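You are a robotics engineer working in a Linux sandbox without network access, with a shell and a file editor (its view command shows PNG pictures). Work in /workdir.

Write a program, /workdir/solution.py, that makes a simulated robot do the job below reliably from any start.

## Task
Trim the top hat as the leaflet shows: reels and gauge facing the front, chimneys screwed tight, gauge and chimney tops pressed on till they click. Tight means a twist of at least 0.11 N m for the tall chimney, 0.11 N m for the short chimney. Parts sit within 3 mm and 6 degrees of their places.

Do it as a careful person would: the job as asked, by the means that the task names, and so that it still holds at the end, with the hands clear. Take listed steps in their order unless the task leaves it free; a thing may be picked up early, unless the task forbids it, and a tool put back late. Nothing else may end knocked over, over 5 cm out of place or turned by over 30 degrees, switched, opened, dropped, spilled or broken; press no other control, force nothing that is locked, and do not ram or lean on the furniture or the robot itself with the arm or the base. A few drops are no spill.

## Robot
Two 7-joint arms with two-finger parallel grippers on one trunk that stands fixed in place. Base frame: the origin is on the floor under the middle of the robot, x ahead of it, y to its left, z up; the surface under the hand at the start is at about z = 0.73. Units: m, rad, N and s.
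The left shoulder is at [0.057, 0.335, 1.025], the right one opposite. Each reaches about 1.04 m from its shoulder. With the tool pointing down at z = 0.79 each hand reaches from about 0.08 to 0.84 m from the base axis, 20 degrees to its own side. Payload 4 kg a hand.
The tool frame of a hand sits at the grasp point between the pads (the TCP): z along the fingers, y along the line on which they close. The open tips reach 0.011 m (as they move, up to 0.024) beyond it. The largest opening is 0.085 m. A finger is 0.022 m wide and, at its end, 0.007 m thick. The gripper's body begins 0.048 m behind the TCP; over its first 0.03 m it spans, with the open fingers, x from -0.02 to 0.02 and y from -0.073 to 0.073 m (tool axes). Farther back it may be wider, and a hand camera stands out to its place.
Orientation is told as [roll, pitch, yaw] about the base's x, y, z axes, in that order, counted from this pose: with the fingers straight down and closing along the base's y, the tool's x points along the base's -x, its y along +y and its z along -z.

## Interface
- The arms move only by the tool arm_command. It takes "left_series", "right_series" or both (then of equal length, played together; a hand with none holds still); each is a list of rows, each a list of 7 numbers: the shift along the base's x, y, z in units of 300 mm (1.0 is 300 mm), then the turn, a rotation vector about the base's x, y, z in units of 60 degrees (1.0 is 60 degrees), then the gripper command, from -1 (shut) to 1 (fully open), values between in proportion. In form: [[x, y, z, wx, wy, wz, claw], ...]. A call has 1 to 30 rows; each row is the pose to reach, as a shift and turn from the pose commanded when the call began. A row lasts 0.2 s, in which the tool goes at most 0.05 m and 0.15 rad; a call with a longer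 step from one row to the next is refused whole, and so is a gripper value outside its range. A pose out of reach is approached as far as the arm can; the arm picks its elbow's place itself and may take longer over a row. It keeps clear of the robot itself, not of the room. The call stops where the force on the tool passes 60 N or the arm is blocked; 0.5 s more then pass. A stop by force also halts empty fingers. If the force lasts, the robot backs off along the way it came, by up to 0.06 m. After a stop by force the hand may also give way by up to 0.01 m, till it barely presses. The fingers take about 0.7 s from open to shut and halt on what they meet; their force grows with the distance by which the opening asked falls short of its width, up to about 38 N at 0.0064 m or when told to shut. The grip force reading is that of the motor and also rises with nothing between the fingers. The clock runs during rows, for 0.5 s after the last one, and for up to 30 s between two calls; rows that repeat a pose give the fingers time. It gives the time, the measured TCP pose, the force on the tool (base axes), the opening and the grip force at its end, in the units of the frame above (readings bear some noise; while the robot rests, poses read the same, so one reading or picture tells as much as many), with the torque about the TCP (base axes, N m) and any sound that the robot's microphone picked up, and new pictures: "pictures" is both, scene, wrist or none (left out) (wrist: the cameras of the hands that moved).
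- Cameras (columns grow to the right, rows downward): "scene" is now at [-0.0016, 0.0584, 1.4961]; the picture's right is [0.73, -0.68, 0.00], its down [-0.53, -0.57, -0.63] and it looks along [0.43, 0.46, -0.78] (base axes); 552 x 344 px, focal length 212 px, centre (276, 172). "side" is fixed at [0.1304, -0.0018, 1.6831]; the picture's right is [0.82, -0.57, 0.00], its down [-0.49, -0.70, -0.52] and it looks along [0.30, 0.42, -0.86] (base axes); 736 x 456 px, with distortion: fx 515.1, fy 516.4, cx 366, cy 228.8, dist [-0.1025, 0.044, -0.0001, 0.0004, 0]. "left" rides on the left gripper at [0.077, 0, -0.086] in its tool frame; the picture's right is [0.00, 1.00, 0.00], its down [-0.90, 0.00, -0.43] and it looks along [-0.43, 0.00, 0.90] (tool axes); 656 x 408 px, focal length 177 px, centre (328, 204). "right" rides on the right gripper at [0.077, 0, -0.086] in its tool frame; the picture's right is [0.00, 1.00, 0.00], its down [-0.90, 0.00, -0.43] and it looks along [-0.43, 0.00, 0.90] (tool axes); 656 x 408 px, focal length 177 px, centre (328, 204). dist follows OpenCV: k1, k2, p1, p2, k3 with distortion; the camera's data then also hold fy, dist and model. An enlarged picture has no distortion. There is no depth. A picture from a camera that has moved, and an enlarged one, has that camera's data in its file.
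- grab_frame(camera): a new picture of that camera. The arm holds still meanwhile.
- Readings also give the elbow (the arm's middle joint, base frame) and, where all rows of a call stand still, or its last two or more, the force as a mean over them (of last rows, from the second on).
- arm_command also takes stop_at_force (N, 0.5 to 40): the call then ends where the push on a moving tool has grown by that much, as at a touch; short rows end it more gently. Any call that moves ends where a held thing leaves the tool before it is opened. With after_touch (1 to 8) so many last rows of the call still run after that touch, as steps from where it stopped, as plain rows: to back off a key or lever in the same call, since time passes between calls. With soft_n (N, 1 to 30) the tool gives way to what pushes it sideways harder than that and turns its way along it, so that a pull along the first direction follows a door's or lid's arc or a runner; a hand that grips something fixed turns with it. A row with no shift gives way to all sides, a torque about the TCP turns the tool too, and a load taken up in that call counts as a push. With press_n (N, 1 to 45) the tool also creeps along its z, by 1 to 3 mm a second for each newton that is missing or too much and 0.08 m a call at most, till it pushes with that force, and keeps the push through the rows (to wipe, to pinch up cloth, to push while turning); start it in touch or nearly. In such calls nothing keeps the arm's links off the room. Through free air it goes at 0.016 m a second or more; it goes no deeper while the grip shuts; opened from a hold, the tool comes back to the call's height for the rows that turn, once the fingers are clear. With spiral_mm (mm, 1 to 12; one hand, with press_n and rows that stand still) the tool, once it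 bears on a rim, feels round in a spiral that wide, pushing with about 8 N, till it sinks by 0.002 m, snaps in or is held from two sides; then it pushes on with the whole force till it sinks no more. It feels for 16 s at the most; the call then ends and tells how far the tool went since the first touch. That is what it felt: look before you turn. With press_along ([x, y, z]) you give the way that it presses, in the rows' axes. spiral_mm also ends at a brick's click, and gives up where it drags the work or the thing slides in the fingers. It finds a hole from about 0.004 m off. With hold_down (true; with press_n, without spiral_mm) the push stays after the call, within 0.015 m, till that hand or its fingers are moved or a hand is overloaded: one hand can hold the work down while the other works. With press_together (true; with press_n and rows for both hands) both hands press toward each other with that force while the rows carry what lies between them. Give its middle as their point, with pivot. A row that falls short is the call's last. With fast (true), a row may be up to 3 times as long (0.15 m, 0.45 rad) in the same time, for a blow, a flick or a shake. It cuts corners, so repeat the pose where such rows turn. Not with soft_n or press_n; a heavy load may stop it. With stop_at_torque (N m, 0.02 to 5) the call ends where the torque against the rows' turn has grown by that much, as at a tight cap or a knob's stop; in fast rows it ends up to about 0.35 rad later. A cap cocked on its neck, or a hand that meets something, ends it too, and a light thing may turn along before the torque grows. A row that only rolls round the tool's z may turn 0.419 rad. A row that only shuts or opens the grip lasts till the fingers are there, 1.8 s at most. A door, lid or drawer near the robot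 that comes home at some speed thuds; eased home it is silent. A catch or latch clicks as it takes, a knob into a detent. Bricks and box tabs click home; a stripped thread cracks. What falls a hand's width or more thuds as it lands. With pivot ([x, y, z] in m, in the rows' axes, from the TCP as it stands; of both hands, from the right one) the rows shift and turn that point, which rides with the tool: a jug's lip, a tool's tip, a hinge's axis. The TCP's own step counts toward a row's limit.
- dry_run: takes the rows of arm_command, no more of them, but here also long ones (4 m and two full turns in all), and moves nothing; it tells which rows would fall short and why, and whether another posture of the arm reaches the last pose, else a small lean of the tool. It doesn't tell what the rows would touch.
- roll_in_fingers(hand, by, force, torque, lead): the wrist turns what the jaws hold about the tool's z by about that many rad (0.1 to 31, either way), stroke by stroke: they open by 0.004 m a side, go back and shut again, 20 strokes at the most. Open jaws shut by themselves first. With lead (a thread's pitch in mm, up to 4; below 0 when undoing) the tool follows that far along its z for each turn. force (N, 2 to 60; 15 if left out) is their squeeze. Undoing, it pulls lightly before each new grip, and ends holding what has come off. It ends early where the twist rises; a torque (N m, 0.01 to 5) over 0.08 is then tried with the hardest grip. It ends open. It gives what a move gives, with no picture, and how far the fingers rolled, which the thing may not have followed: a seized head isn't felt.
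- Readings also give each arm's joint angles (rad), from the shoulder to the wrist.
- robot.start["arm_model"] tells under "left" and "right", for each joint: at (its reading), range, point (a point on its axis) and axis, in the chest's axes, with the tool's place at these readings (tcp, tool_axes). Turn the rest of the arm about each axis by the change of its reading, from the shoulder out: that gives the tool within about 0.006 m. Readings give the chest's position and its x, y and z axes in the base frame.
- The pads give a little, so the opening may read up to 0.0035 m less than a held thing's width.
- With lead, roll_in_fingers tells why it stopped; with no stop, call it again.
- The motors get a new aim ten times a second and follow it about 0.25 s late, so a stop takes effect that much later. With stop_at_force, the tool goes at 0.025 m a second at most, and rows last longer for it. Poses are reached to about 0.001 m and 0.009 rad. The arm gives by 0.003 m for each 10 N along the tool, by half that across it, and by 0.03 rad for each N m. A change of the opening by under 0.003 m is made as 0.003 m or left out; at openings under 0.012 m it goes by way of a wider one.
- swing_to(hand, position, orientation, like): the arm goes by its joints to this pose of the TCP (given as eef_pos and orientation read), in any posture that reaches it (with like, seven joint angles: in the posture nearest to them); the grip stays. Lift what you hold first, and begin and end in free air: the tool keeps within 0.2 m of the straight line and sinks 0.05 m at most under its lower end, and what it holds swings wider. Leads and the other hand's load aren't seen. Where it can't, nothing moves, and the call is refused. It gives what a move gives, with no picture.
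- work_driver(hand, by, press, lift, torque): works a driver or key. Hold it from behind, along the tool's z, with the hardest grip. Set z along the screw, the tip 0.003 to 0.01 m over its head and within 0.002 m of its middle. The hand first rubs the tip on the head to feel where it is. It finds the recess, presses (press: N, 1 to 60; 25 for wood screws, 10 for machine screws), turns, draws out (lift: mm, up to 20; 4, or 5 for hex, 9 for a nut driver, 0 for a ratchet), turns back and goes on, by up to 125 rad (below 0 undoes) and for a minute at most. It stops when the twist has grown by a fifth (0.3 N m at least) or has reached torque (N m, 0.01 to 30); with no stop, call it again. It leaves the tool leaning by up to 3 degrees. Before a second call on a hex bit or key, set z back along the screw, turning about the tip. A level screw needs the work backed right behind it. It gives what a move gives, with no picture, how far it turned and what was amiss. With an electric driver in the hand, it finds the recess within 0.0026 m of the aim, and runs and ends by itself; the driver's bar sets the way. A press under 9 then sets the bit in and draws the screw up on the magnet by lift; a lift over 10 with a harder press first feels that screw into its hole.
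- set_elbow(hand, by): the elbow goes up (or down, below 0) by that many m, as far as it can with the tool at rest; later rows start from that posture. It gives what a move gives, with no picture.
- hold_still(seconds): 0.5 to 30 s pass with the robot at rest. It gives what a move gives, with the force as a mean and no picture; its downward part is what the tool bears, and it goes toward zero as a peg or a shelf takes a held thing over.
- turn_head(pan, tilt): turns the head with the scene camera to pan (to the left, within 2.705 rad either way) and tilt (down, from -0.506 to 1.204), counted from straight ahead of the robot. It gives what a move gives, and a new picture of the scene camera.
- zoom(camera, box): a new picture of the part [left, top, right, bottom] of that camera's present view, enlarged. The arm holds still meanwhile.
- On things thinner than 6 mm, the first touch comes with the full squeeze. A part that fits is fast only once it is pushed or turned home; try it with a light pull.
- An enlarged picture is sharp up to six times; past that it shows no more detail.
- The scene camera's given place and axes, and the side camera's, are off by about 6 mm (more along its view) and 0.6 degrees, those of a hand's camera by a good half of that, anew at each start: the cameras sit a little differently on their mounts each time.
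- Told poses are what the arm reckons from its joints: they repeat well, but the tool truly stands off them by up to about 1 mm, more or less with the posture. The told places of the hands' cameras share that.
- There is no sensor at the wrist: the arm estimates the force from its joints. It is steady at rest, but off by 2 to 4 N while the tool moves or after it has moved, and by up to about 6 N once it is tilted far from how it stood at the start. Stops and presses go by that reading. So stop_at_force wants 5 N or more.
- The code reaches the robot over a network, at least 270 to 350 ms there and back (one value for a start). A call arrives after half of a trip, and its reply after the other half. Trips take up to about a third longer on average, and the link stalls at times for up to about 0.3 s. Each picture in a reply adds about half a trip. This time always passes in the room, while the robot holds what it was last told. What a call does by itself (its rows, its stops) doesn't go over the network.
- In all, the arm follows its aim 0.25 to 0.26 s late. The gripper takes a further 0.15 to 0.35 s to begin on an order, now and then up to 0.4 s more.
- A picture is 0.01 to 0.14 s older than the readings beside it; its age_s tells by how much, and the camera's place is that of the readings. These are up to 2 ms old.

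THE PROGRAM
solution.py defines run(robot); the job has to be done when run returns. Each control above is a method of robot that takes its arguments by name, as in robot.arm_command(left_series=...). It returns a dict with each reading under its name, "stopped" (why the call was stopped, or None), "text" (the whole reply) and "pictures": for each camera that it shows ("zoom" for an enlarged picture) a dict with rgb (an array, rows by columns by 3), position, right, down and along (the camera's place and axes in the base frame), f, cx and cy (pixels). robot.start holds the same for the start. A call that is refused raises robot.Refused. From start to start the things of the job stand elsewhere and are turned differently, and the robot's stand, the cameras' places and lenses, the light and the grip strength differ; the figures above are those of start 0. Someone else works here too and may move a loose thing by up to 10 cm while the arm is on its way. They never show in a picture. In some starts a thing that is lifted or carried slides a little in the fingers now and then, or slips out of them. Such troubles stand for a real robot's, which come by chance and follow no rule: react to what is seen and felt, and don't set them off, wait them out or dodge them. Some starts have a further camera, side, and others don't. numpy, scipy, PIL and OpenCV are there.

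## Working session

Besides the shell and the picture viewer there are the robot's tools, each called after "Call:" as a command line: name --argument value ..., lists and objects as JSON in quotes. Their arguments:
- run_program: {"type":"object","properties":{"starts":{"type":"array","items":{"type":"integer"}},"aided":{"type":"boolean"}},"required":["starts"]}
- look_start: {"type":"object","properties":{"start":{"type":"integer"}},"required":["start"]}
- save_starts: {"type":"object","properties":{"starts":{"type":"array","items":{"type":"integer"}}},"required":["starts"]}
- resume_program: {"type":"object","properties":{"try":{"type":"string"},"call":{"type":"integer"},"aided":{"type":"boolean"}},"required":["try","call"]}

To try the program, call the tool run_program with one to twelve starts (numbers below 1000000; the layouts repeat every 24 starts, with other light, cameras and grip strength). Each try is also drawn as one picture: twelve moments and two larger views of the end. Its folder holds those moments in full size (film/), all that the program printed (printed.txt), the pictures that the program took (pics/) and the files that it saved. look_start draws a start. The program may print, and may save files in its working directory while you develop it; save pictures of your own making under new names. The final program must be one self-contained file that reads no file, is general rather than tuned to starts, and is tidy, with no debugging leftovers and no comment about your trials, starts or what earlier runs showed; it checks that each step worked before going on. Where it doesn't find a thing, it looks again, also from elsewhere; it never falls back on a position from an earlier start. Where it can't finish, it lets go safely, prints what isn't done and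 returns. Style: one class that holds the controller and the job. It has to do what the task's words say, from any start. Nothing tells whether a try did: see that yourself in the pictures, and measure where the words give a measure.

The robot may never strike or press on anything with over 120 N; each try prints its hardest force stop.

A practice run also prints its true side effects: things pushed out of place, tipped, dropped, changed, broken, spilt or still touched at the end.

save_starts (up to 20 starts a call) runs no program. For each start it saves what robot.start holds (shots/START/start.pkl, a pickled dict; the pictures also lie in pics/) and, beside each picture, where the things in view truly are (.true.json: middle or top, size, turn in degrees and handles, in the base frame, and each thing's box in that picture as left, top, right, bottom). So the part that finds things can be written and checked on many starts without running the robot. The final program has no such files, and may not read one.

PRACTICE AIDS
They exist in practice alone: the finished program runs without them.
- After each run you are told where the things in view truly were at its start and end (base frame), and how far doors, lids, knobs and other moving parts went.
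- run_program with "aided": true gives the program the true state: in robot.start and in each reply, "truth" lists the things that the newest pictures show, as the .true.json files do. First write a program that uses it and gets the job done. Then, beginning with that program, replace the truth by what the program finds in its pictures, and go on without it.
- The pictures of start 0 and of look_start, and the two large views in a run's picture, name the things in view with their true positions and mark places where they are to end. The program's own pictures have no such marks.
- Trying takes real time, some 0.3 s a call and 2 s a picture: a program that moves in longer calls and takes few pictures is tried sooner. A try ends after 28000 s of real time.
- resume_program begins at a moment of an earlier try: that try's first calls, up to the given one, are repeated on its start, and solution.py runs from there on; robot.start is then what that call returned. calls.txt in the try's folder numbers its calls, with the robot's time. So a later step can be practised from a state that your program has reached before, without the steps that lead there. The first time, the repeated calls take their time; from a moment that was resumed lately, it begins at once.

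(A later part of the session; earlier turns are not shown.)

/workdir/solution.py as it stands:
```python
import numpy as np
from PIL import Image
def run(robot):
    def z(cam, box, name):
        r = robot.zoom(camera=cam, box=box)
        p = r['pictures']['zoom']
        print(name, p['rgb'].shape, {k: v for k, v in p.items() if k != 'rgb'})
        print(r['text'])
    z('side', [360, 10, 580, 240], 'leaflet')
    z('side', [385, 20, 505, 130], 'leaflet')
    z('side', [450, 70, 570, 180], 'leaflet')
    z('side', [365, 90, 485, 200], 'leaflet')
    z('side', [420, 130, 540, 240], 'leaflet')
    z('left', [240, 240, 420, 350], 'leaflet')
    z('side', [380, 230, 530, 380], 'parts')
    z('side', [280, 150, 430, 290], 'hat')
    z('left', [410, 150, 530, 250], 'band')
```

View /workdir/runs/002_start0/film.png

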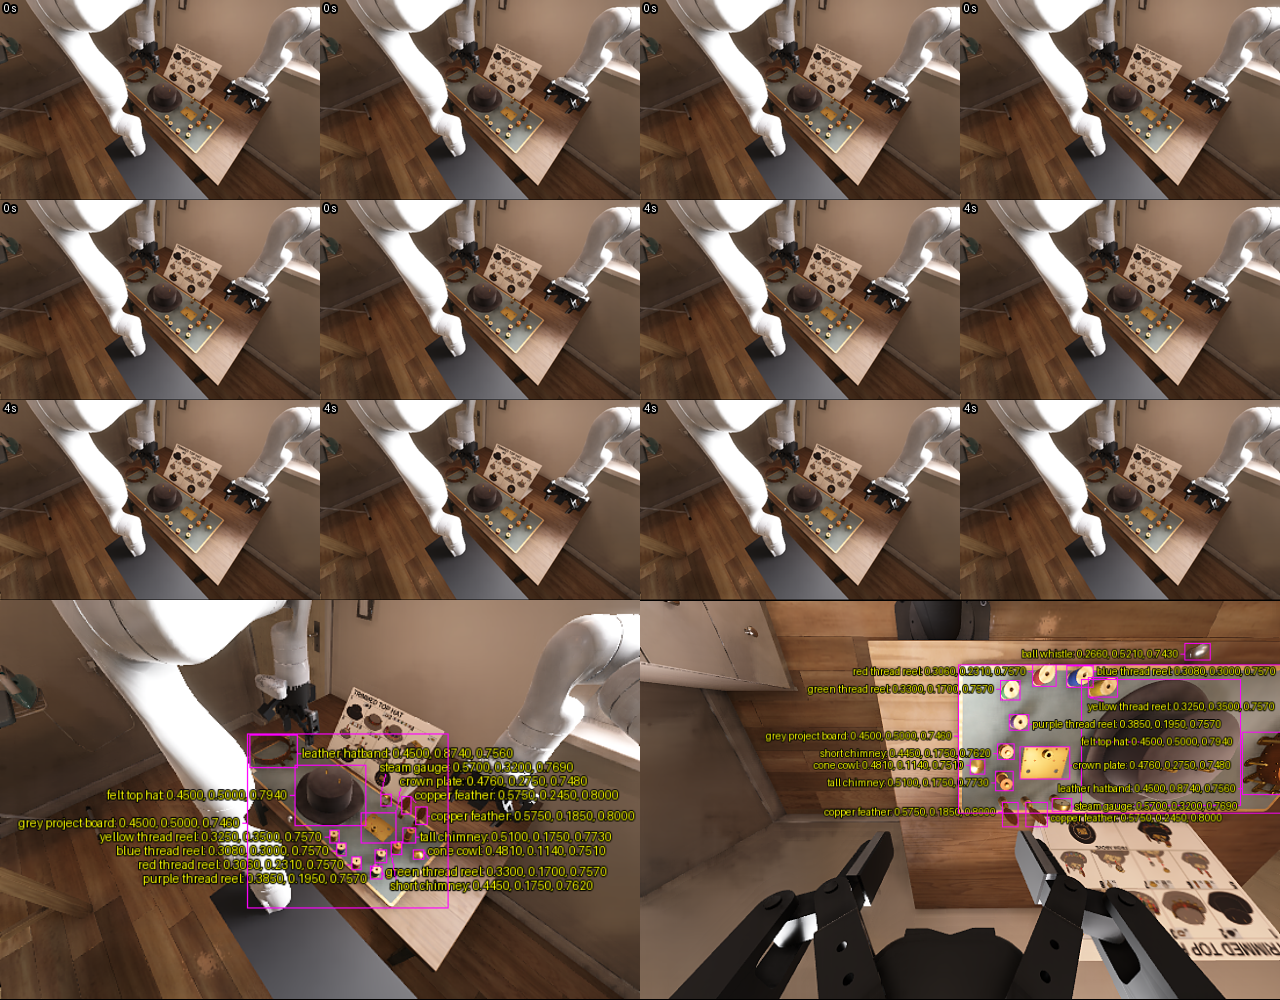

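View /workdir/runs/002_start0/pics/001_zoom.png

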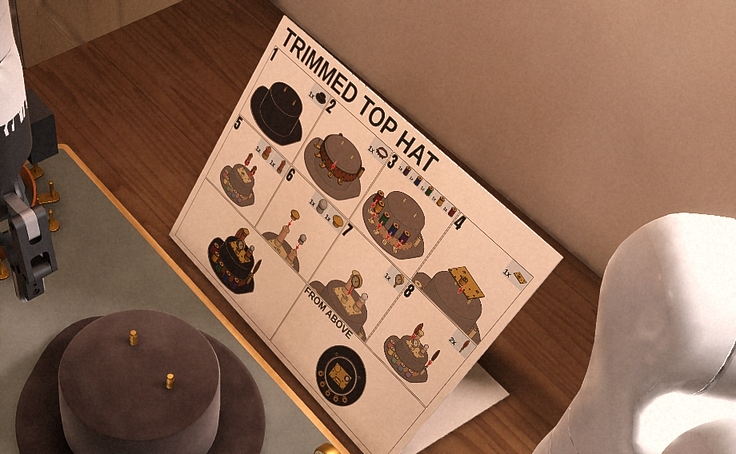

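View /workdir/runs/002_start0/pics/002_zoom.png

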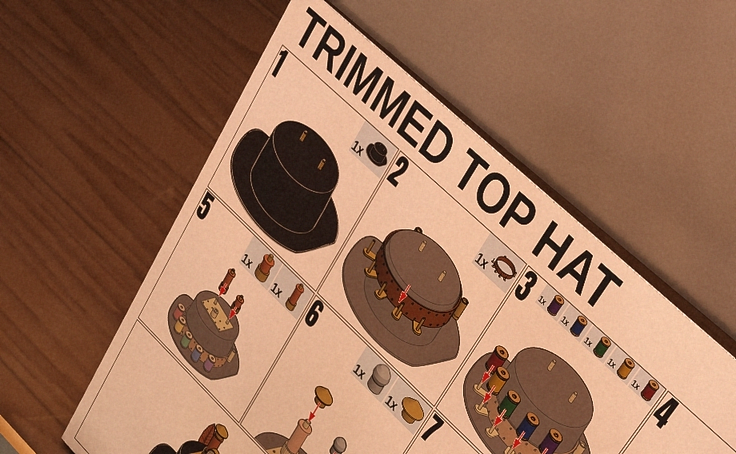

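View /workdir/runs/002_start0/pics/005_zoom.png

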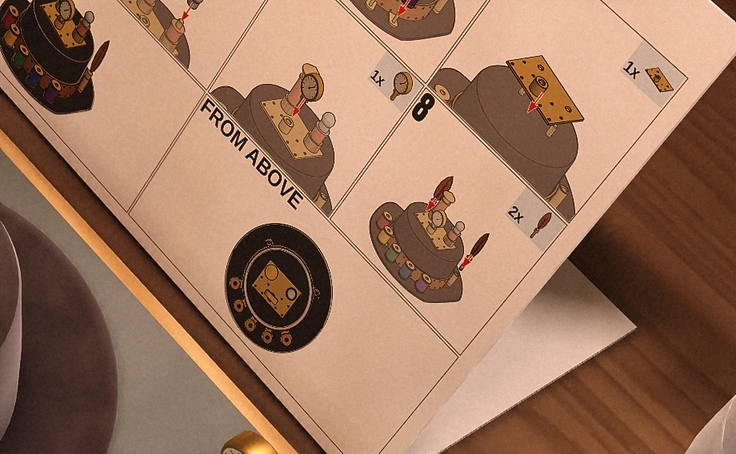

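View /workdir/runs/002_start0/pics/007_zoom.png

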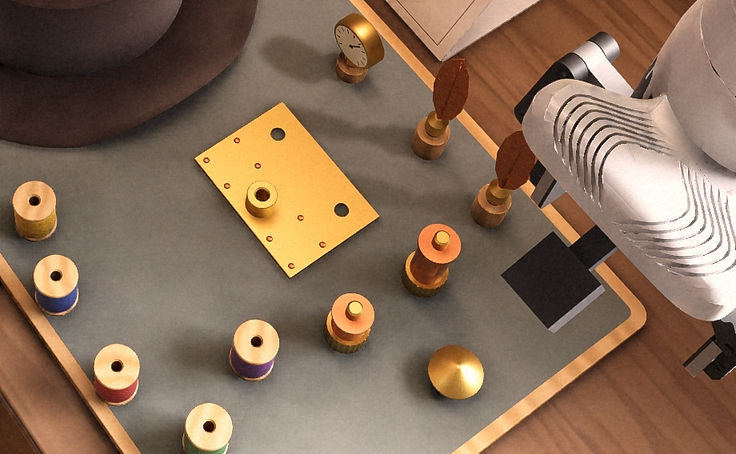

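View /workdir/runs/002_start0/pics/009_zoom.png

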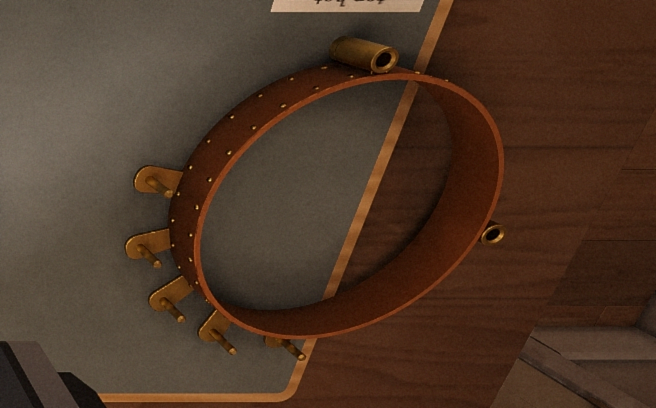

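```bash
cd /workdir; mkdir -p dev; cat > dev/sheet.py <<'EOF'
import sys
from PIL import Image, ImageDraw
def sheet(files, out, cols=3, w=None, labels=None):
    ims=[Image.open(f).convert('RGB') if isinstance(f,str) else Image.fromarray(f) for f in files]
    if w: ims=[i.resize((w,int(i.height*w/i.width)),Image.LANCZOS) for i in ims]
    W=max(i.width for i in ims);H=max(i.height for i in ims)
    rows=(len(ims)+cols-1)//cols
    S=Image.new('RGB',(W*cols,H*rows))
    for k,i in enumerate(ims):
        S.paste(i,((k%cols)*W,(k//cols)*H))
        lab=labels[k] if labels else (files[k][-30:] if isinstance(files[k],str) else str(k))
        ImageDraw.Draw(S).text(((k%cols)*W+3,(k//cols)*H+3),lab,fill=(0,255,255))
    S.save(out)
if __name__=='__main__':
    sheet(sys.argv[4:],sys.argv[1],int(sys.argv[2]),int(sys.argv[3]) or None)
EOF
python3 dev/sheet.py dev/a.png 3 0 shots/{0,1,2,3,4,5,6,7,8,9,10,11}/pics/000_scene.png
python3 -c "
import pickle,json,glob,numpy as np
for s in range(12):
    d=pickle.load(open(f'shots/{s}/start.pkl','rb'))
    print(s, list(d['pictures']), d['left_eef_pos'], d['right_eef_pos'], d['head pan, tilt'], d['left_joint angles'], d['right_joint angles'])
    seen={}
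    for f in glob.glob(f'shots/{s}/pics/*.true.json'):
        for t in json.load(open(f))['things']:
            seen[(t['name'],tuple(t['centre']))]=t
    hat=[t for t in seen.values() if 'top hat' in t['name']][0]
    a=np.radians(hat['yaw']);R=np.array([[np.cos(a),np.sin(a)],[-np.sin(a),np.cos(a)]])
    print('  hat',hat['centre'],hat['yaw'])
    o=''
    for k,t in sorted(seen.items()):
        if t is hat or 'board' in t['name']: continue
        p=R@(np.array(t['centre'][:2])-hat['centre'][:2])*1000
        o+='%s(%d,%d,z%d,%d%s) '%(t['name'].split()[0] if 'copper' not in t['name'] else 'f',p[0],p[1],round(t['foot_top_z'][0]*1000),(t['yaw']-hat['yaw']+180)%360-180,',T%d'%t['tilt'] if t['tilt'] else '')
    print('  ',o)
"
```

```text
0 ['scene', 'right', 'left', 'side'] [0.3259, 0.5036, 1.0959] [0.4551, 0.0669, 1.0674] [0.822, 0.888] [-0.499, 0.01, 0.086, 1.688, -0.002, 1.442, -2.557] [0.805, 0.623, 0.045, 0.913, -0.026, 1.606, 2.372]
  hat [0.45, 0.5, 0.794] -90.0
   ball(-21,-184,z730,-28) blue(200,-142,z739,23) cone(386,30,z739,84) f(315,124,z739,0) f(255,124,z739,0) crown(224,25,z739,0) green(329,-120,z739,0) leather(-374,0,z739,135) purple(305,-65,z739,0) red(269,-144,z739,-82) short(325,-5,z739,0) steam(180,119,z739,0) tall(325,59,z739,0) yellow(150,-125,z739,0) 
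1 ['scene', 'right', 'left', 'side'] [0.4121, 0.4729, 1.0917] [0.4508, 0.0904, 1.0546] [0.754, 0.998] [0.056, 0.166, 0.539, 1.548, -0.086, 1.45, -2.655] [0.824, 0.665, 0.01, 0.88, -0.005, 1.597, 2.327]
  hat [0.431, 0.545, 0.794] -90.0
   ball(397,7,z739,-75) blue(210,-125,z739,0) cone(394,-55,z739,23) f(314,125,z739,0) f(254,125,z739,0) crown(205,25,z739,86) green(330,-120,z739,0) leather(-370,6,z739,57) purple(305,-65,z739,0) red(277,-139,z739,65) short(332,6,z739,-40,T91) steam(179,120,z739,0) tall(325,59,z739,0) yellow(150,-125,z739,0) 
2 ['scene', 'right', 'left', 'side'] [0.4133, 0.2017, 1.1133] [0.4341, -0.1515, 1.0807] [-0.04, 0.929] [0.145, 0.159, -0.243, 1.473, 0.038, 1.515, 2.756] [0.009, 0.302, -0.6, 1.443, 0.169, 1.449, 2.532]
  hat [0.742, 0.106, 0.794] -135.0
   ball(230,-190,z730,67) blue(209,-124,z739,0) cone(382,-61,z739,-24) f(314,125,z739,0) f(254,125,z739,0) crown(224,26,z739,0) green(330,-119,z739,0) leather(-302,1,z739,54) purple(311,-54,z739,-83) red(279,-120,z739,-143) short(324,-4,z739,0) steam(179,120,z739,0) tall(324,60,z739,0) yellow(149,-124,z739,0) 
3 ['scene', 'right', 'left', 'side'] [0.3736, 0.0389, 1.058] [0.4603, -0.4261, 1.0389] [-0.312, 0.888] [0.578, 0.302, -0.229, 1.47, 0.066, 1.381, 2.332] [0.557, 0.396, 1.148, 1.606, -0.368, 1.377, -2.51]
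  hat [0.731, -0.027, 0.794] -135.0
   ball(415,-91,z739,100) blue(209,-127,z739,0) cone(326,272,z730,59) f(316,122,z739,0) f(255,123,z739,0) crown(430,9,z739,-57) green(329,-123,z739,0) leather(-357,61,z739,159) purple(289,-72,z739,31) red(269,-127,z739,0) short(325,-7,z739,0) steam(181,118,z739,0) tall(325,57,z739,0) yellow(149,-126,z739,0) 
4 ['scene', 'right', 'left', 'side'] [0.482, 0.252, 1.0627] [0.4797, -0.2556, 1.052] [0.073, 0.878] [-0.433, 0.428, -0.937, 1.442, 0.344, 1.442, 2.635] [-0.555, 0.532, -1.196, 1.473, 0.496, 1.468, 2.501]
  hat [0.788, 0.091, 0.794] -135.0
   ball(357,-50,z739,-1) blue(210,-123,z739,0) cone(412,11,z739,119) f(313,127,z739,0) f(253,126,z739,0) crown(224,27,z739,0) green(320,-106,z739,10) leather(-322,4,z739,119) purple(315,-60,z739,-173) red(270,-123,z739,0) short(324,-2,z739,0) steam(178,121,z739,0) tall(323,62,z739,0) yellow(150,-123,z739,0) 
5 ['scene', 'right', 'left', 'side'] [0.4493, 0.0966, 1.116] [0.4861, -0.243, 1.0304] [-0.098, 0.906] [0.305, 0.363, -0.365, 1.211, 0.127, 1.59, 2.496] [-0.36, 0.442, -0.846, 1.503, 0.333, 1.349, 2.628]
  hat [0.75, 0.055, 0.794] -136.0
   ball(199,0,z739,-149) blue(210,-125,z739,0) cone(403,-36,z739,93) f(314,125,z739,0) f(254,125,z739,0) crown(330,214,z730,57,T5) green(329,-119,z739,0) leather(-319,11,z739,88) purple(304,-64,z739,0) red(270,-124,z739,0) short(324,-4,z739,0) steam(179,119,z739,0) tall(324,60,z739,0) yellow(149,-125,z739,0) 
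6 ['scene', 'right', 'left', 'side'] [0.4121, 0.5515, 1.1213] [0.3753, 0.0247, 1.0122] [0.646, 0.984] [-0.045, 0.274, 0.724, 1.353, -0.182, 1.581, -2.393] [0.841, 0.421, 0.0, 1.429, 0.0, 1.29, 2.3]
  hat [0.45, 0.5, 0.794] -90.0
   ball(265,-189,z730,94) blue(210,-125,z739,0) cone(352,-185,z720,4,T58) f(315,124,z739,0) f(255,124,z739,0) crown(224,25,z739,0) green(329,-120,z739,0) leather(-320,-18,z739,-66) purple(305,-65,z739,0) red(270,-125,z739,0) short(325,-5,z739,0) steam(180,119,z739,0) tall(325,59,z739,0) yellow(150,-125,z739,0) 
7 ['scene', 'right', 'left', 'side'] [0.4203, 0.4658, 1.1008] [0.375, 0.0324, 1.0217] [0.738, 0.967] [0.459, 0.243, 1.07, 1.518, -0.213, 1.504, -2.529] [0.897, 0.429, 0.07, 1.388, -0.028, 1.328, 2.314]
  hat [0.4, 0.55, 0.794] -90.0
   ball(340,197,z730,-16) blue(210,-125,z739,0) cone(260,-178,z730,-166) f(315,124,z739,0) f(255,124,z739,0) crown(414,58,z739,-68) green(315,-130,z739,132) leather(-322,-66,z739,-50) purple(318,-55,z739,59) red(270,-125,z739,0) short(325,-5,z739,0) steam(180,119,z739,0) tall(325,59,z739,0) yellow(150,-125,z739,0) 
8 ['scene', 'right', 'left', 'side'] [0.4501, 0.0965, 1.1039] [0.4117, -0.2054, 1.1163] [-0.089, 0.937] [0.276, 0.37, -0.407, 1.246, 0.145, 1.553, 2.48] [-0.454, 0.272, -1.052, 1.457, 0.236, 1.546, 2.553]
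  hat [0.742, 0.035, 0.794] -135.0
   ball(214,-190,z730,-32) blue(209,-124,z739,0) cone(22,-178,z730,-166) f(314,125,z739,0) f(254,124,z739,0) crown(413,-111,z739,-5) green(329,-120,z739,0) leather(-306,-62,z739,148) purple(304,-65,z739,0) red(269,-125,z739,0) short(335,-14,z739,119,T91) steam(179,120,z739,0) tall(324,60,z739,0) yellow(149,-125,z739,0) 
9 ['scene', 'right', 'left', 'side'] [0.266, 0.3752, 1.0507] [0.3738, 0.0416, 1.0675] [0.579, 0.934] [-1.564, -0.431, -0.826, 2.018, -0.314, 1.435, -2.313] [0.911, 0.424, 0.073, 1.246, -0.03, 1.473, 2.3]
  hat [0.437, 0.493, 0.794] -90.0
   ball(397,-52,z739,-156) blue(210,-125,z739,0) cone(205,282,z730,-104) f(315,125,z739,0) f(255,125,z739,0) crown(224,26,z739,0) green(331,-109,z739,93) leather(-275,14,z739,-93) purple(305,-65,z739,0) red(270,-125,z739,0) short(324,-5,z739,0) steam(180,120,z739,0) tall(324,59,z739,0) yellow(149,-125,z739,0) 
10 ['scene', 'right', 'left', 'side'] [0.5194, 0.1592, 1.029] [0.4667, -0.3622, 1.0195] [-0.175, 0.892] [-0.052, 0.541, -0.702, 1.312, 0.344, 1.408, 2.51] [0.703, 0.398, 1.119, 1.66, -0.37, 1.316, -2.665]
  hat [0.757, 0.004, 0.794] -135.0
   ball(391,-29,z739,128) blue(210,-124,z739,0) cone(376,37,z739,-50) f(314,126,z739,0) f(254,125,z739,0) crown(304,202,z730,-91,T6) green(330,-118,z739,0) leather(-296,-18,z739,-169) purple(291,-56,z739,-175) red(270,-123,z739,0) short(324,-3,z739,0) steam(178,120,z739,0) tall(324,61,z739,0) yellow(149,-124,z739,0) 
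11 ['scene', 'right', 'left', 'side'] [0.4745, 0.5436, 1.0418] [0.3761, 0.0074, 1.0201] [0.859, 0.871] [-0.03, 0.431, 0.696, 1.405, -0.274, 1.405, -2.416] [0.81, 0.389, -0.007, 1.454, 0.003, 1.299, 2.325]
  hat [0.39, 0.605, 0.794] -89.0
   ball(311,273,z730,10) blue(208,-125,z739,0) cone(392,-48,z739,160) f(255,123,z739,0) f(315,123,z739,0) crown(224,25,z739,0) green(328,-121,z739,0) leather(-359,12,z739,48) purple(303,-66,z739,0) red(268,-126,z739,0) short(335,8,z739,-154,T91) steam(202,100,z739,-26,T90) tall(325,58,z739,0) top(9,278,z730,-1) yellow(148,-125,z739,0) 
```

View /workdir/dev/a.png

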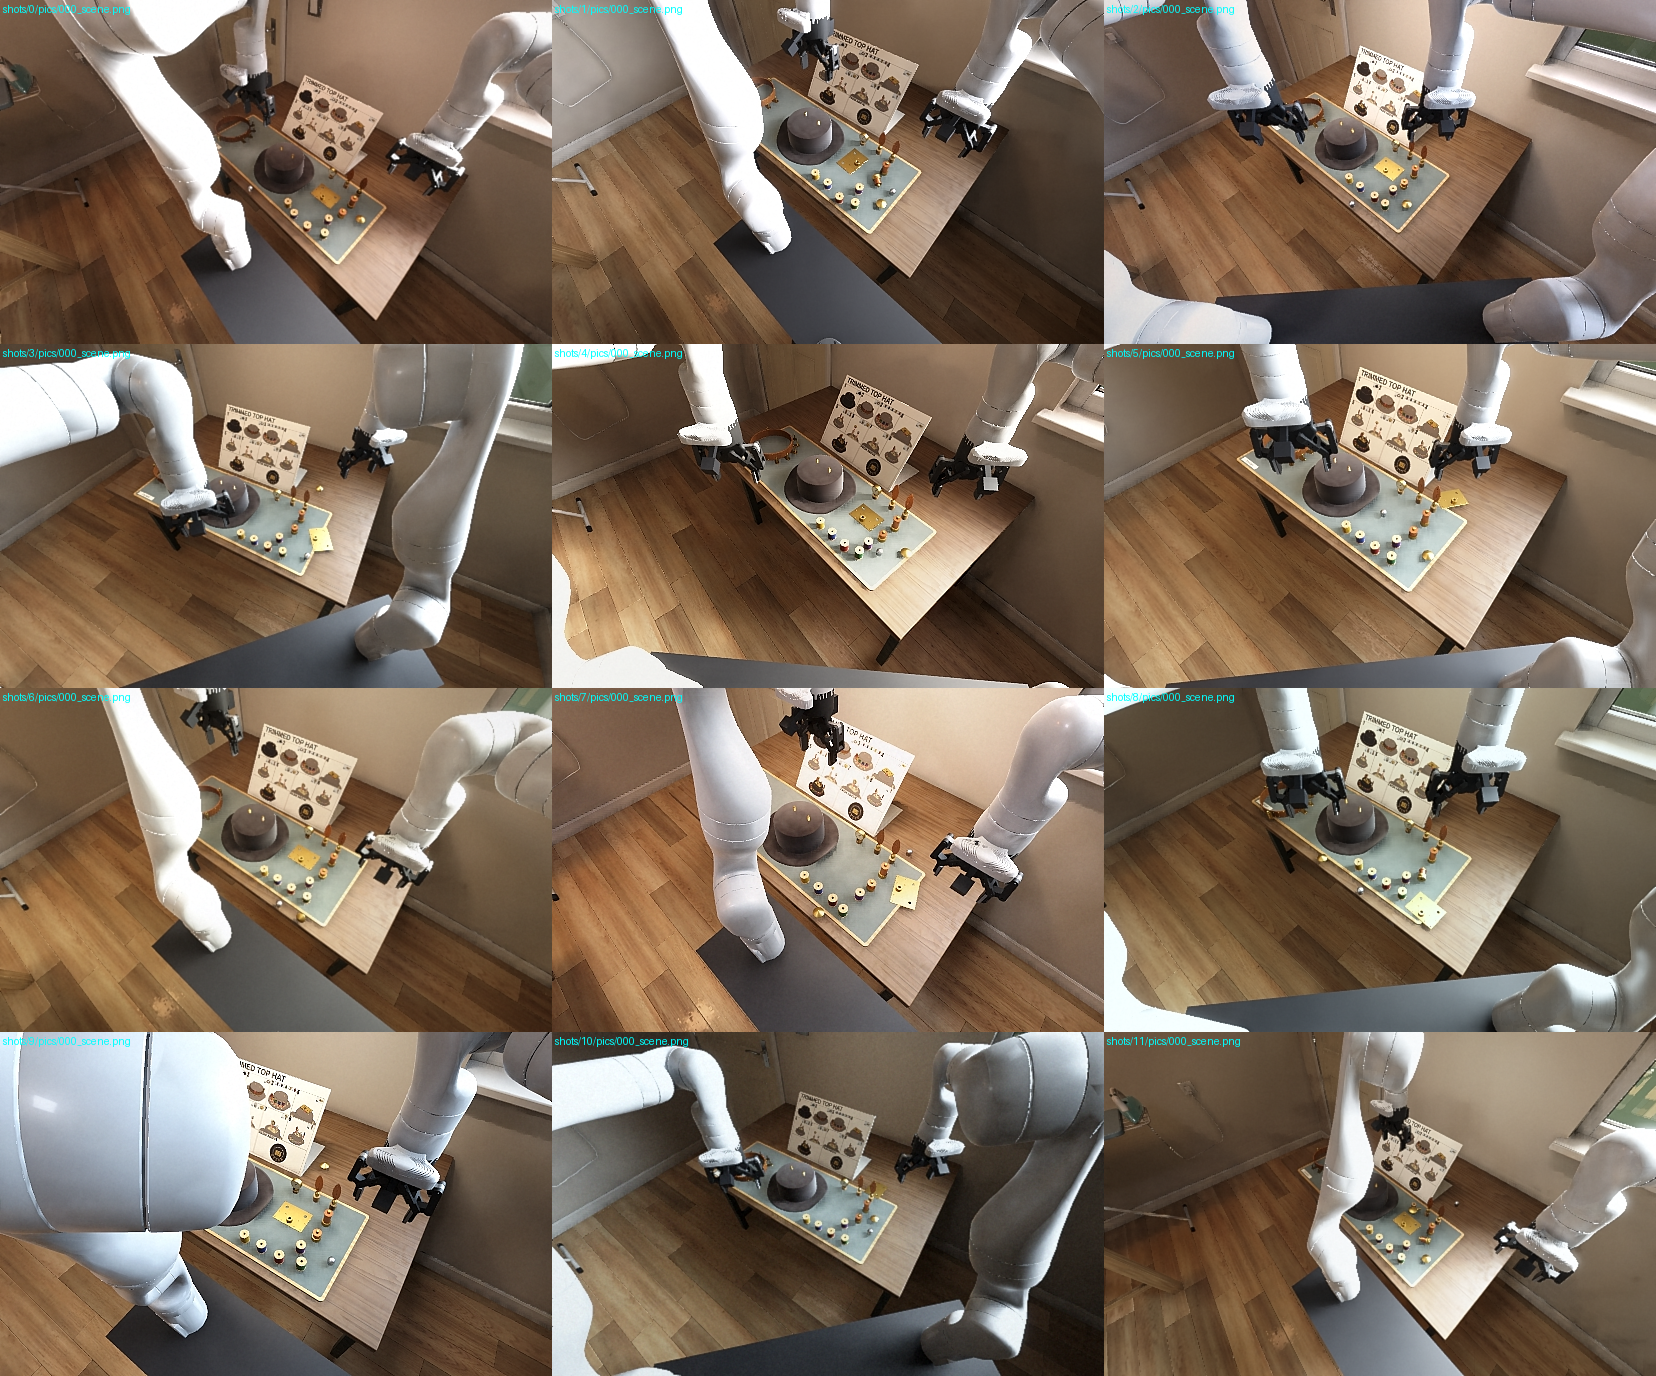

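```bash
cd /workdir; cat > dev/lib0.py <<'EOF'
import numpy as np, pickle, cv2
from scipy.spatial.transform import Rotation as Rot
R0=np.diag([-1.,1,-1])
def rz(a): return Rot.from_euler('z',a).as_matrix()
def down(yaw,pitch=0.):
    return rz(yaw)@Rot.from_euler('y',pitch).as_matrix()@R0
class B:
    def __init__(s,robot):
        s.r=robot; s.last=robot.start; s.claw={'left':1.,'right':1.}
        for h in s.claw:
            w=s.last[h+'_gripper_width']
            s.claw[h]=-1. if s.last[h+'_finger_force']>8 else min(1,w/0.0425-1)
    def call(s,name,**k):
        r=getattr(s.r,name)(**k)
        if 'left_eef_pos' in r: s.last=r
        return r
    def pose(s,h):
        return np.array(s.last[h+'_eef_pos']),Rot.from_euler('xyz',s.last[h+'_orientation']).as_matrix()@R0
    def rows(s,h,p,R,step=0.04,turn=0.13,claw=None):
        p0,Rc=s.pose(h)
        d=np.array(p)-p0; w=Rot.from_matrix((Rc if R is None else R)@Rc.T).as_rotvec()
        n=max(1,int(np.ceil(max(np.linalg.norm(d)/step,np.linalg.norm(w)/turn))))
        c=s.claw[h] if claw is None else claw
        return [list(d*k/n/0.3)+list(w*k/n/(np.pi/3))+[c] for k in range(1,n+1)]
    def move(s,h,p,R=None,step=0.04,turn=0.13,**k):
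        while True:
            rows=s.rows(h,p,R,step,turn)
            r=s.call('arm_command',**{h+'_series':rows[:30]},**k)
            if len(rows)<=30 or r['stopped']: break
        e=np.linalg.norm(s.pose(h)[0]-p)
        if r['stopped'] or e>0.002: print('move',h,np.round(p,4),'->',s.pose(h)[0],r['stopped'])
        return r
    def grip(s,h,w):
        s.claw[h]=float(np.clip(w/0.0425-1,-1,1))
        return s.call('arm_command',**{h+'_series':[[0]*6+[s.claw[h]]]})
    def zoom(s,cam,pt,mag,base=None):
        c=s.cam(cam) if base is None else base
        d=np.array(pt)-c['position']; z=d@c['along']
        u=c['cx']+c['f']*(d@c['right'])/z; v=c['cy']+c['f']*(d@c['down'])/z
        W,H=c['size'] if 'size' in c else c['rgb'].shape[1::-1]
        w,h=W/mag/2,H/mag/2
        u=np.clip(u,w,W-w);v=np.clip(v,h,H-h)
        return s.call('zoom',camera=cam,box=[float(u-w),float(v-h),float(u+w),float(v+h)])['pictures']['zoom']
    def cam(s,h):
        p,R=s.pose(h)
        return dict(position=p+R@[0.077,0,-0.086],right=R@[0,1,0],down=R@[-0.9026,0,-0.4305],along=R@[-0.4305,0,0.9026],f=177,cx=328,cy=204,size=(656,408))
    def aim(s,h,pt,dist,yaw,pitch=0.,lead=0.):
        """camera axis (turned by lead about picture right) through pt"""
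        R=down(yaw,pitch); a=np.radians(25.5)-lead
        al=R@[-np.sin(a),0,np.cos(a)]
        return s.move(h,np.array(pt)-al*dist-R@[0.077,0,-0.086],R)
    def truth(s,name):
        return [t for t in s.r.start['truth'] if name in t['name']]
    def rep(s,h,tag=''):
        r=s.last
        print(tag,'t',r['time'],'p',r[h+'_eef_pos'],'o',r[h+'_orientation'],'F',r[h+'_wrist_force'],'M',r[h+'_moment'],'w',r[h+'_gripper_width'],'ff',r[h+'_finger_force'],'stop',r['stopped'],'|',' '.join(l for l in r['text'].split('\n') if not l.startswith(('left_','right_','time','chest','head'))))
EOF
cat > dev/t1.py <<'EOF'
def run(robot):
    b=B(robot)
    print(robot.start['truth'])
    # leaflet
    r=b.aim('left',[0.73,0.5,0.86],0.36,0,np.radians(-25))
    print(r['text']); print(r.keys())
    b.call('grab_frame',camera='left')
    for box in ([228,120,428,245],[228,200,428,325]):
        b.call('zoom',camera='left',box=box)
    for v in (150,195,240):
        for u in (270,328,386):
            b.call('zoom',camera='left',box=[u-54,v-34,u+54,v+34])
    b.move('left',[0.45,0.5,1.05],down(0))
    b.aim('left',[0.45,0.874,0.76],0.27,0)
    b.zoom('left',[0.45,0.874,0.76],2.0)
    b.aim('left',[0.45,0.5,0.82],0.27,0)
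    b.zoom('left',[0.45,0.5,0.80],1.7)
    b.zoom('left',[0.45,0.5,0.85],6)
    b.move('left',[0.35,0.6,1.05],down(0))
    b.aim('right',[0.5,0.2,0.77],0.30,0,np.radians(-20))
    for n in ['crown','tall','short','cone','gauge','feather','purple']:
        b.zoom('right',b.truth(n)[0]['centre'],6 if n not in('crown','feather') else 4)
EOF
cat dev/lib0.py dev/t1.py > solution.py
```

```text
(no output)
```

Call:
run_program --starts '[0]' --aided true

```text
start 0: the program ran to its end; ended at 26 s after 28 calls; force stops 0; side effects: none; picture: runs/003_start0/film.png
truly, at the start (base frame, m): felt top hat middle [0.45, 0.5, 0.794], turned -90.0 degrees; leather hatband middle [0.45, 0.874, 0.756], turned 45.0 degrees; red thread reel middle [0.306, 0.231, 0.757], turned -172.0 degrees; yellow thread reel middle [0.325, 0.35, 0.757], turned -90.0 degrees; green thread reel middle [0.33, 0.17, 0.757], turned -90.0 degrees; blue thread reel middle [0.308, 0.3, 0.757], turned -67.0 degrees; purple thread reel middle [0.385, 0.195, 0.757], turned -90.0 degrees; copper feather middle [0.575, 0.245, 0.8], turned -90.0 degrees; copper feather middle [0.575, 0.185, 0.8], turned -90.0 degrees; crown plate middle [0.476, 0.275, 0.748], turned -90.0 degrees; tall chimney middle [0.51, 0.175, 0.773], turned -90.0 degrees; cone cowl middle [0.481, 0.114, 0.751], turned -6.0 degrees; short chimney middle [0.445, 0.175, 0.762], turned -90.0 degrees; ball whistle middle [0.266, 0.521, 0.743], turned -118.0 degrees; steam gauge middle [0.57, 0.32, 0.769], turned -90.0 degrees; grey project board middle [0.45, 0.5, 0.746], turned -90.0 degrees
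truly, at the end (base frame, m): felt top hat middle [0.45, 0.5, 0.794], turned -90.0 degrees; leather hatband middle [0.45, 0.874, 0.756], turned 45.0 degrees; red thread reel middle [0.306, 0.231, 0.757], turned -172.0 degrees; yellow thread reel middle [0.325, 0.35, 0.757], turned -90.0 degrees; green thread reel middle [0.33, 0.17, 0.757], turned -90.0 degrees; blue thread reel middle [0.308, 0.3, 0.757], turned -67.0 degrees; purple thread reel middle [0.385, 0.195, 0.757], turned -90.0 degrees; copper feather middle [0.575, 0.245, 0.8], turned -90.0 degrees; copper feather middle [0.575, 0.185, 0.8], turned -90.0 degrees; crown plate middle [0.476, 0.275, 0.748], turned -90.0 degrees; tall chimney middle [0.51, 0.175, 0.773], turned -90.0 degrees; cone cowl middle [0.481, 0.114, 0.751], turned -6.0 degrees; short chimney middle [0.445, 0.175, 0.762], turned -90.0 degrees; ball whistle middle [0.266, 0.521, 0.743], turned -118.0 degrees; steam gauge middle [0.57, 0.32, 0.769], turned -90.0 degrees; grey project board middle [0.45, 0.5, 0.746], turned -90.0 degrees
.014, 0.122], 'yaw': -90.0, 'tilt': 0, 'foot_top_z': [0.739, 0.861]}, {'name': 'copper feather', 'centre': [0.575, 0.185, 0.8], 'size': [0.026, 0.014, 0.122], 'yaw': -90.0, 'tilt': 0, 'foot_top_z': [0.739, 0.861]}, {'name': 'crown plate', 'centre': [0.476, 0.275, 0.748], 'size': [0.104, 0.076, 0.019], 'yaw': -90.0, 'tilt': 0, 'foot_top_z': [0.739, 0.758]}, {'name': 'tall chimney', 'centre': [0.51, 0.175, 0.773], 'size': [0.027, 0.028, 0.068], 'yaw': -90.0, 'tilt': 0, 'foot_top_z': [0.739, 0.807]}, {'name': 'cone cowl', 'centre': [0.481, 0.114, 0.751], 'size': [0.034, 0.034, 0.024], 'yaw': -6.0, 'tilt': 0, 'foot_top_z': [0.739, 0.763]}, {'name': 'short chimney', 'centre': [0.445, 0.175, 0.762], 'size': [0.027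, 0.028, 0.046], 'yaw': -90.0, 'tilt': 0, 'foot_top_z': [0.739, 0.785]}, {'name': 'ball whistle', 'centre': [0.266, 0.521, 0.743], 'size': [0.022, 0.022, 0.026], 'yaw': -118.0, 'tilt': 0, 'foot_top_z': [0.73, 0.756]}, {'name': 'steam gauge', 'centre': [0.57, 0.32, 0.769], 'size': [0.038, 0.014, 0.06], 'yaw': -90.0, 'tilt': 0, 'foot_top_z': [0.739, 0.799]}, {'name': 'grey project board', 'centre': [0.45, 0.5, 0.746], 'size': [0.86, 0.33, 0.033], 'yaw': -90.0, 'tilt': 0, 'foot_top_z': [0.73, 0.763]}]
time: 1.9
left_eef_pos: [0.5585, 0.5002, 1.044]
left_orientation: [-0.002, -0.431, 0.0]
left_wrist_force: [0.8, 1.2, 0.0]
left_moment: [-0.26, 0.04, 0.06]
left_gripper_width: 0.0852
left_finger_force: 0.0
left_joint angles: [-0.412, 0.265, 0.031, 1.648, -0.251, 0.852, -2.571]
left_elbow: [0.1588, 0.379, 1.4311]
right_eef_pos: [0.4551, 0.0669, 1.0675]
right_orientation: [0.0, 0.0, 0.0]
right_wrist_force: [-0.2, 0.4, -0.5]
right_moment: [-0.17, -0.1, -0.05]
right_gripper_width: 0.0852
right_finger_force: 0.1
right_joint angles: [0.805, 0.623, 0.045, 0.913, -0.026, 1.606, 2.372]
right_elbow: [0.234, -0.157, 1.366]
left joints allow a turn about the tool's z of: [6.283, -0.524]
chest position: [0.0, 0.0, 1.0249]
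chest axes: [[1.0, 0.0, 0.0], [0.0, 1.0, 0.0], [0.0, 0.0, 1.0]]
head pan, tilt: [0.822, 0.888]
dict_keys(['stopped', 'text', 'time', 'left_eef_pos', 'left_orientation', 'left_wrist_force', 'left_moment', 'left_gripper_width', 'left_finger_force', 'left_joint angles', 'left_elbow', 'right_eef_pos', 'right_orientation', 'right_wrist_force', 'right_moment', 'right_gripper_width', 'right_finger_force', 'right_joint angles', 'right_elbow', "left joints allow a turn about the tool's z of", 'chest position', 'chest axes', 'head pan, tilt', 'truth', 'pictures'])
```

```bash
cd /workdir; ls runs/003_start0/pics/*.png | xargs -n1 basename | tr '\n' ' '; python3 - <<'EOF'
import sys; sys.path.insert(0,'dev')
from sheet import sheet
import glob
from PIL import Image
import numpy as np
f=sorted(glob.glob('runs/003_start0/pics/*zoom.png'))
ims=[np.array(Image.open(x).convert('RGB').rotate(180)) for x in f[2:11]][::-1]
sheet(ims,'dev/a.png',3)
sheet(f[11:],'dev/b.png',3)
EOF
```

```text
000_left.png 000_right.png 000_scene.png 000_side.png 002_left.png 003_zoom.png 004_zoom.png 005_zoom.png 006_zoom.png 007_zoom.png 008_zoom.png 010_zoom.png 011_zoom.png 012_zoom.png 013_zoom.png 014_zoom.png 018_zoom.png 020_zoom.png 021_zoom.png 025_zoom.png 026_zoom.png 027_zoom.png 028_zoom.png 029_zoom.png 030_zoom.png 031_zoom.png 
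```

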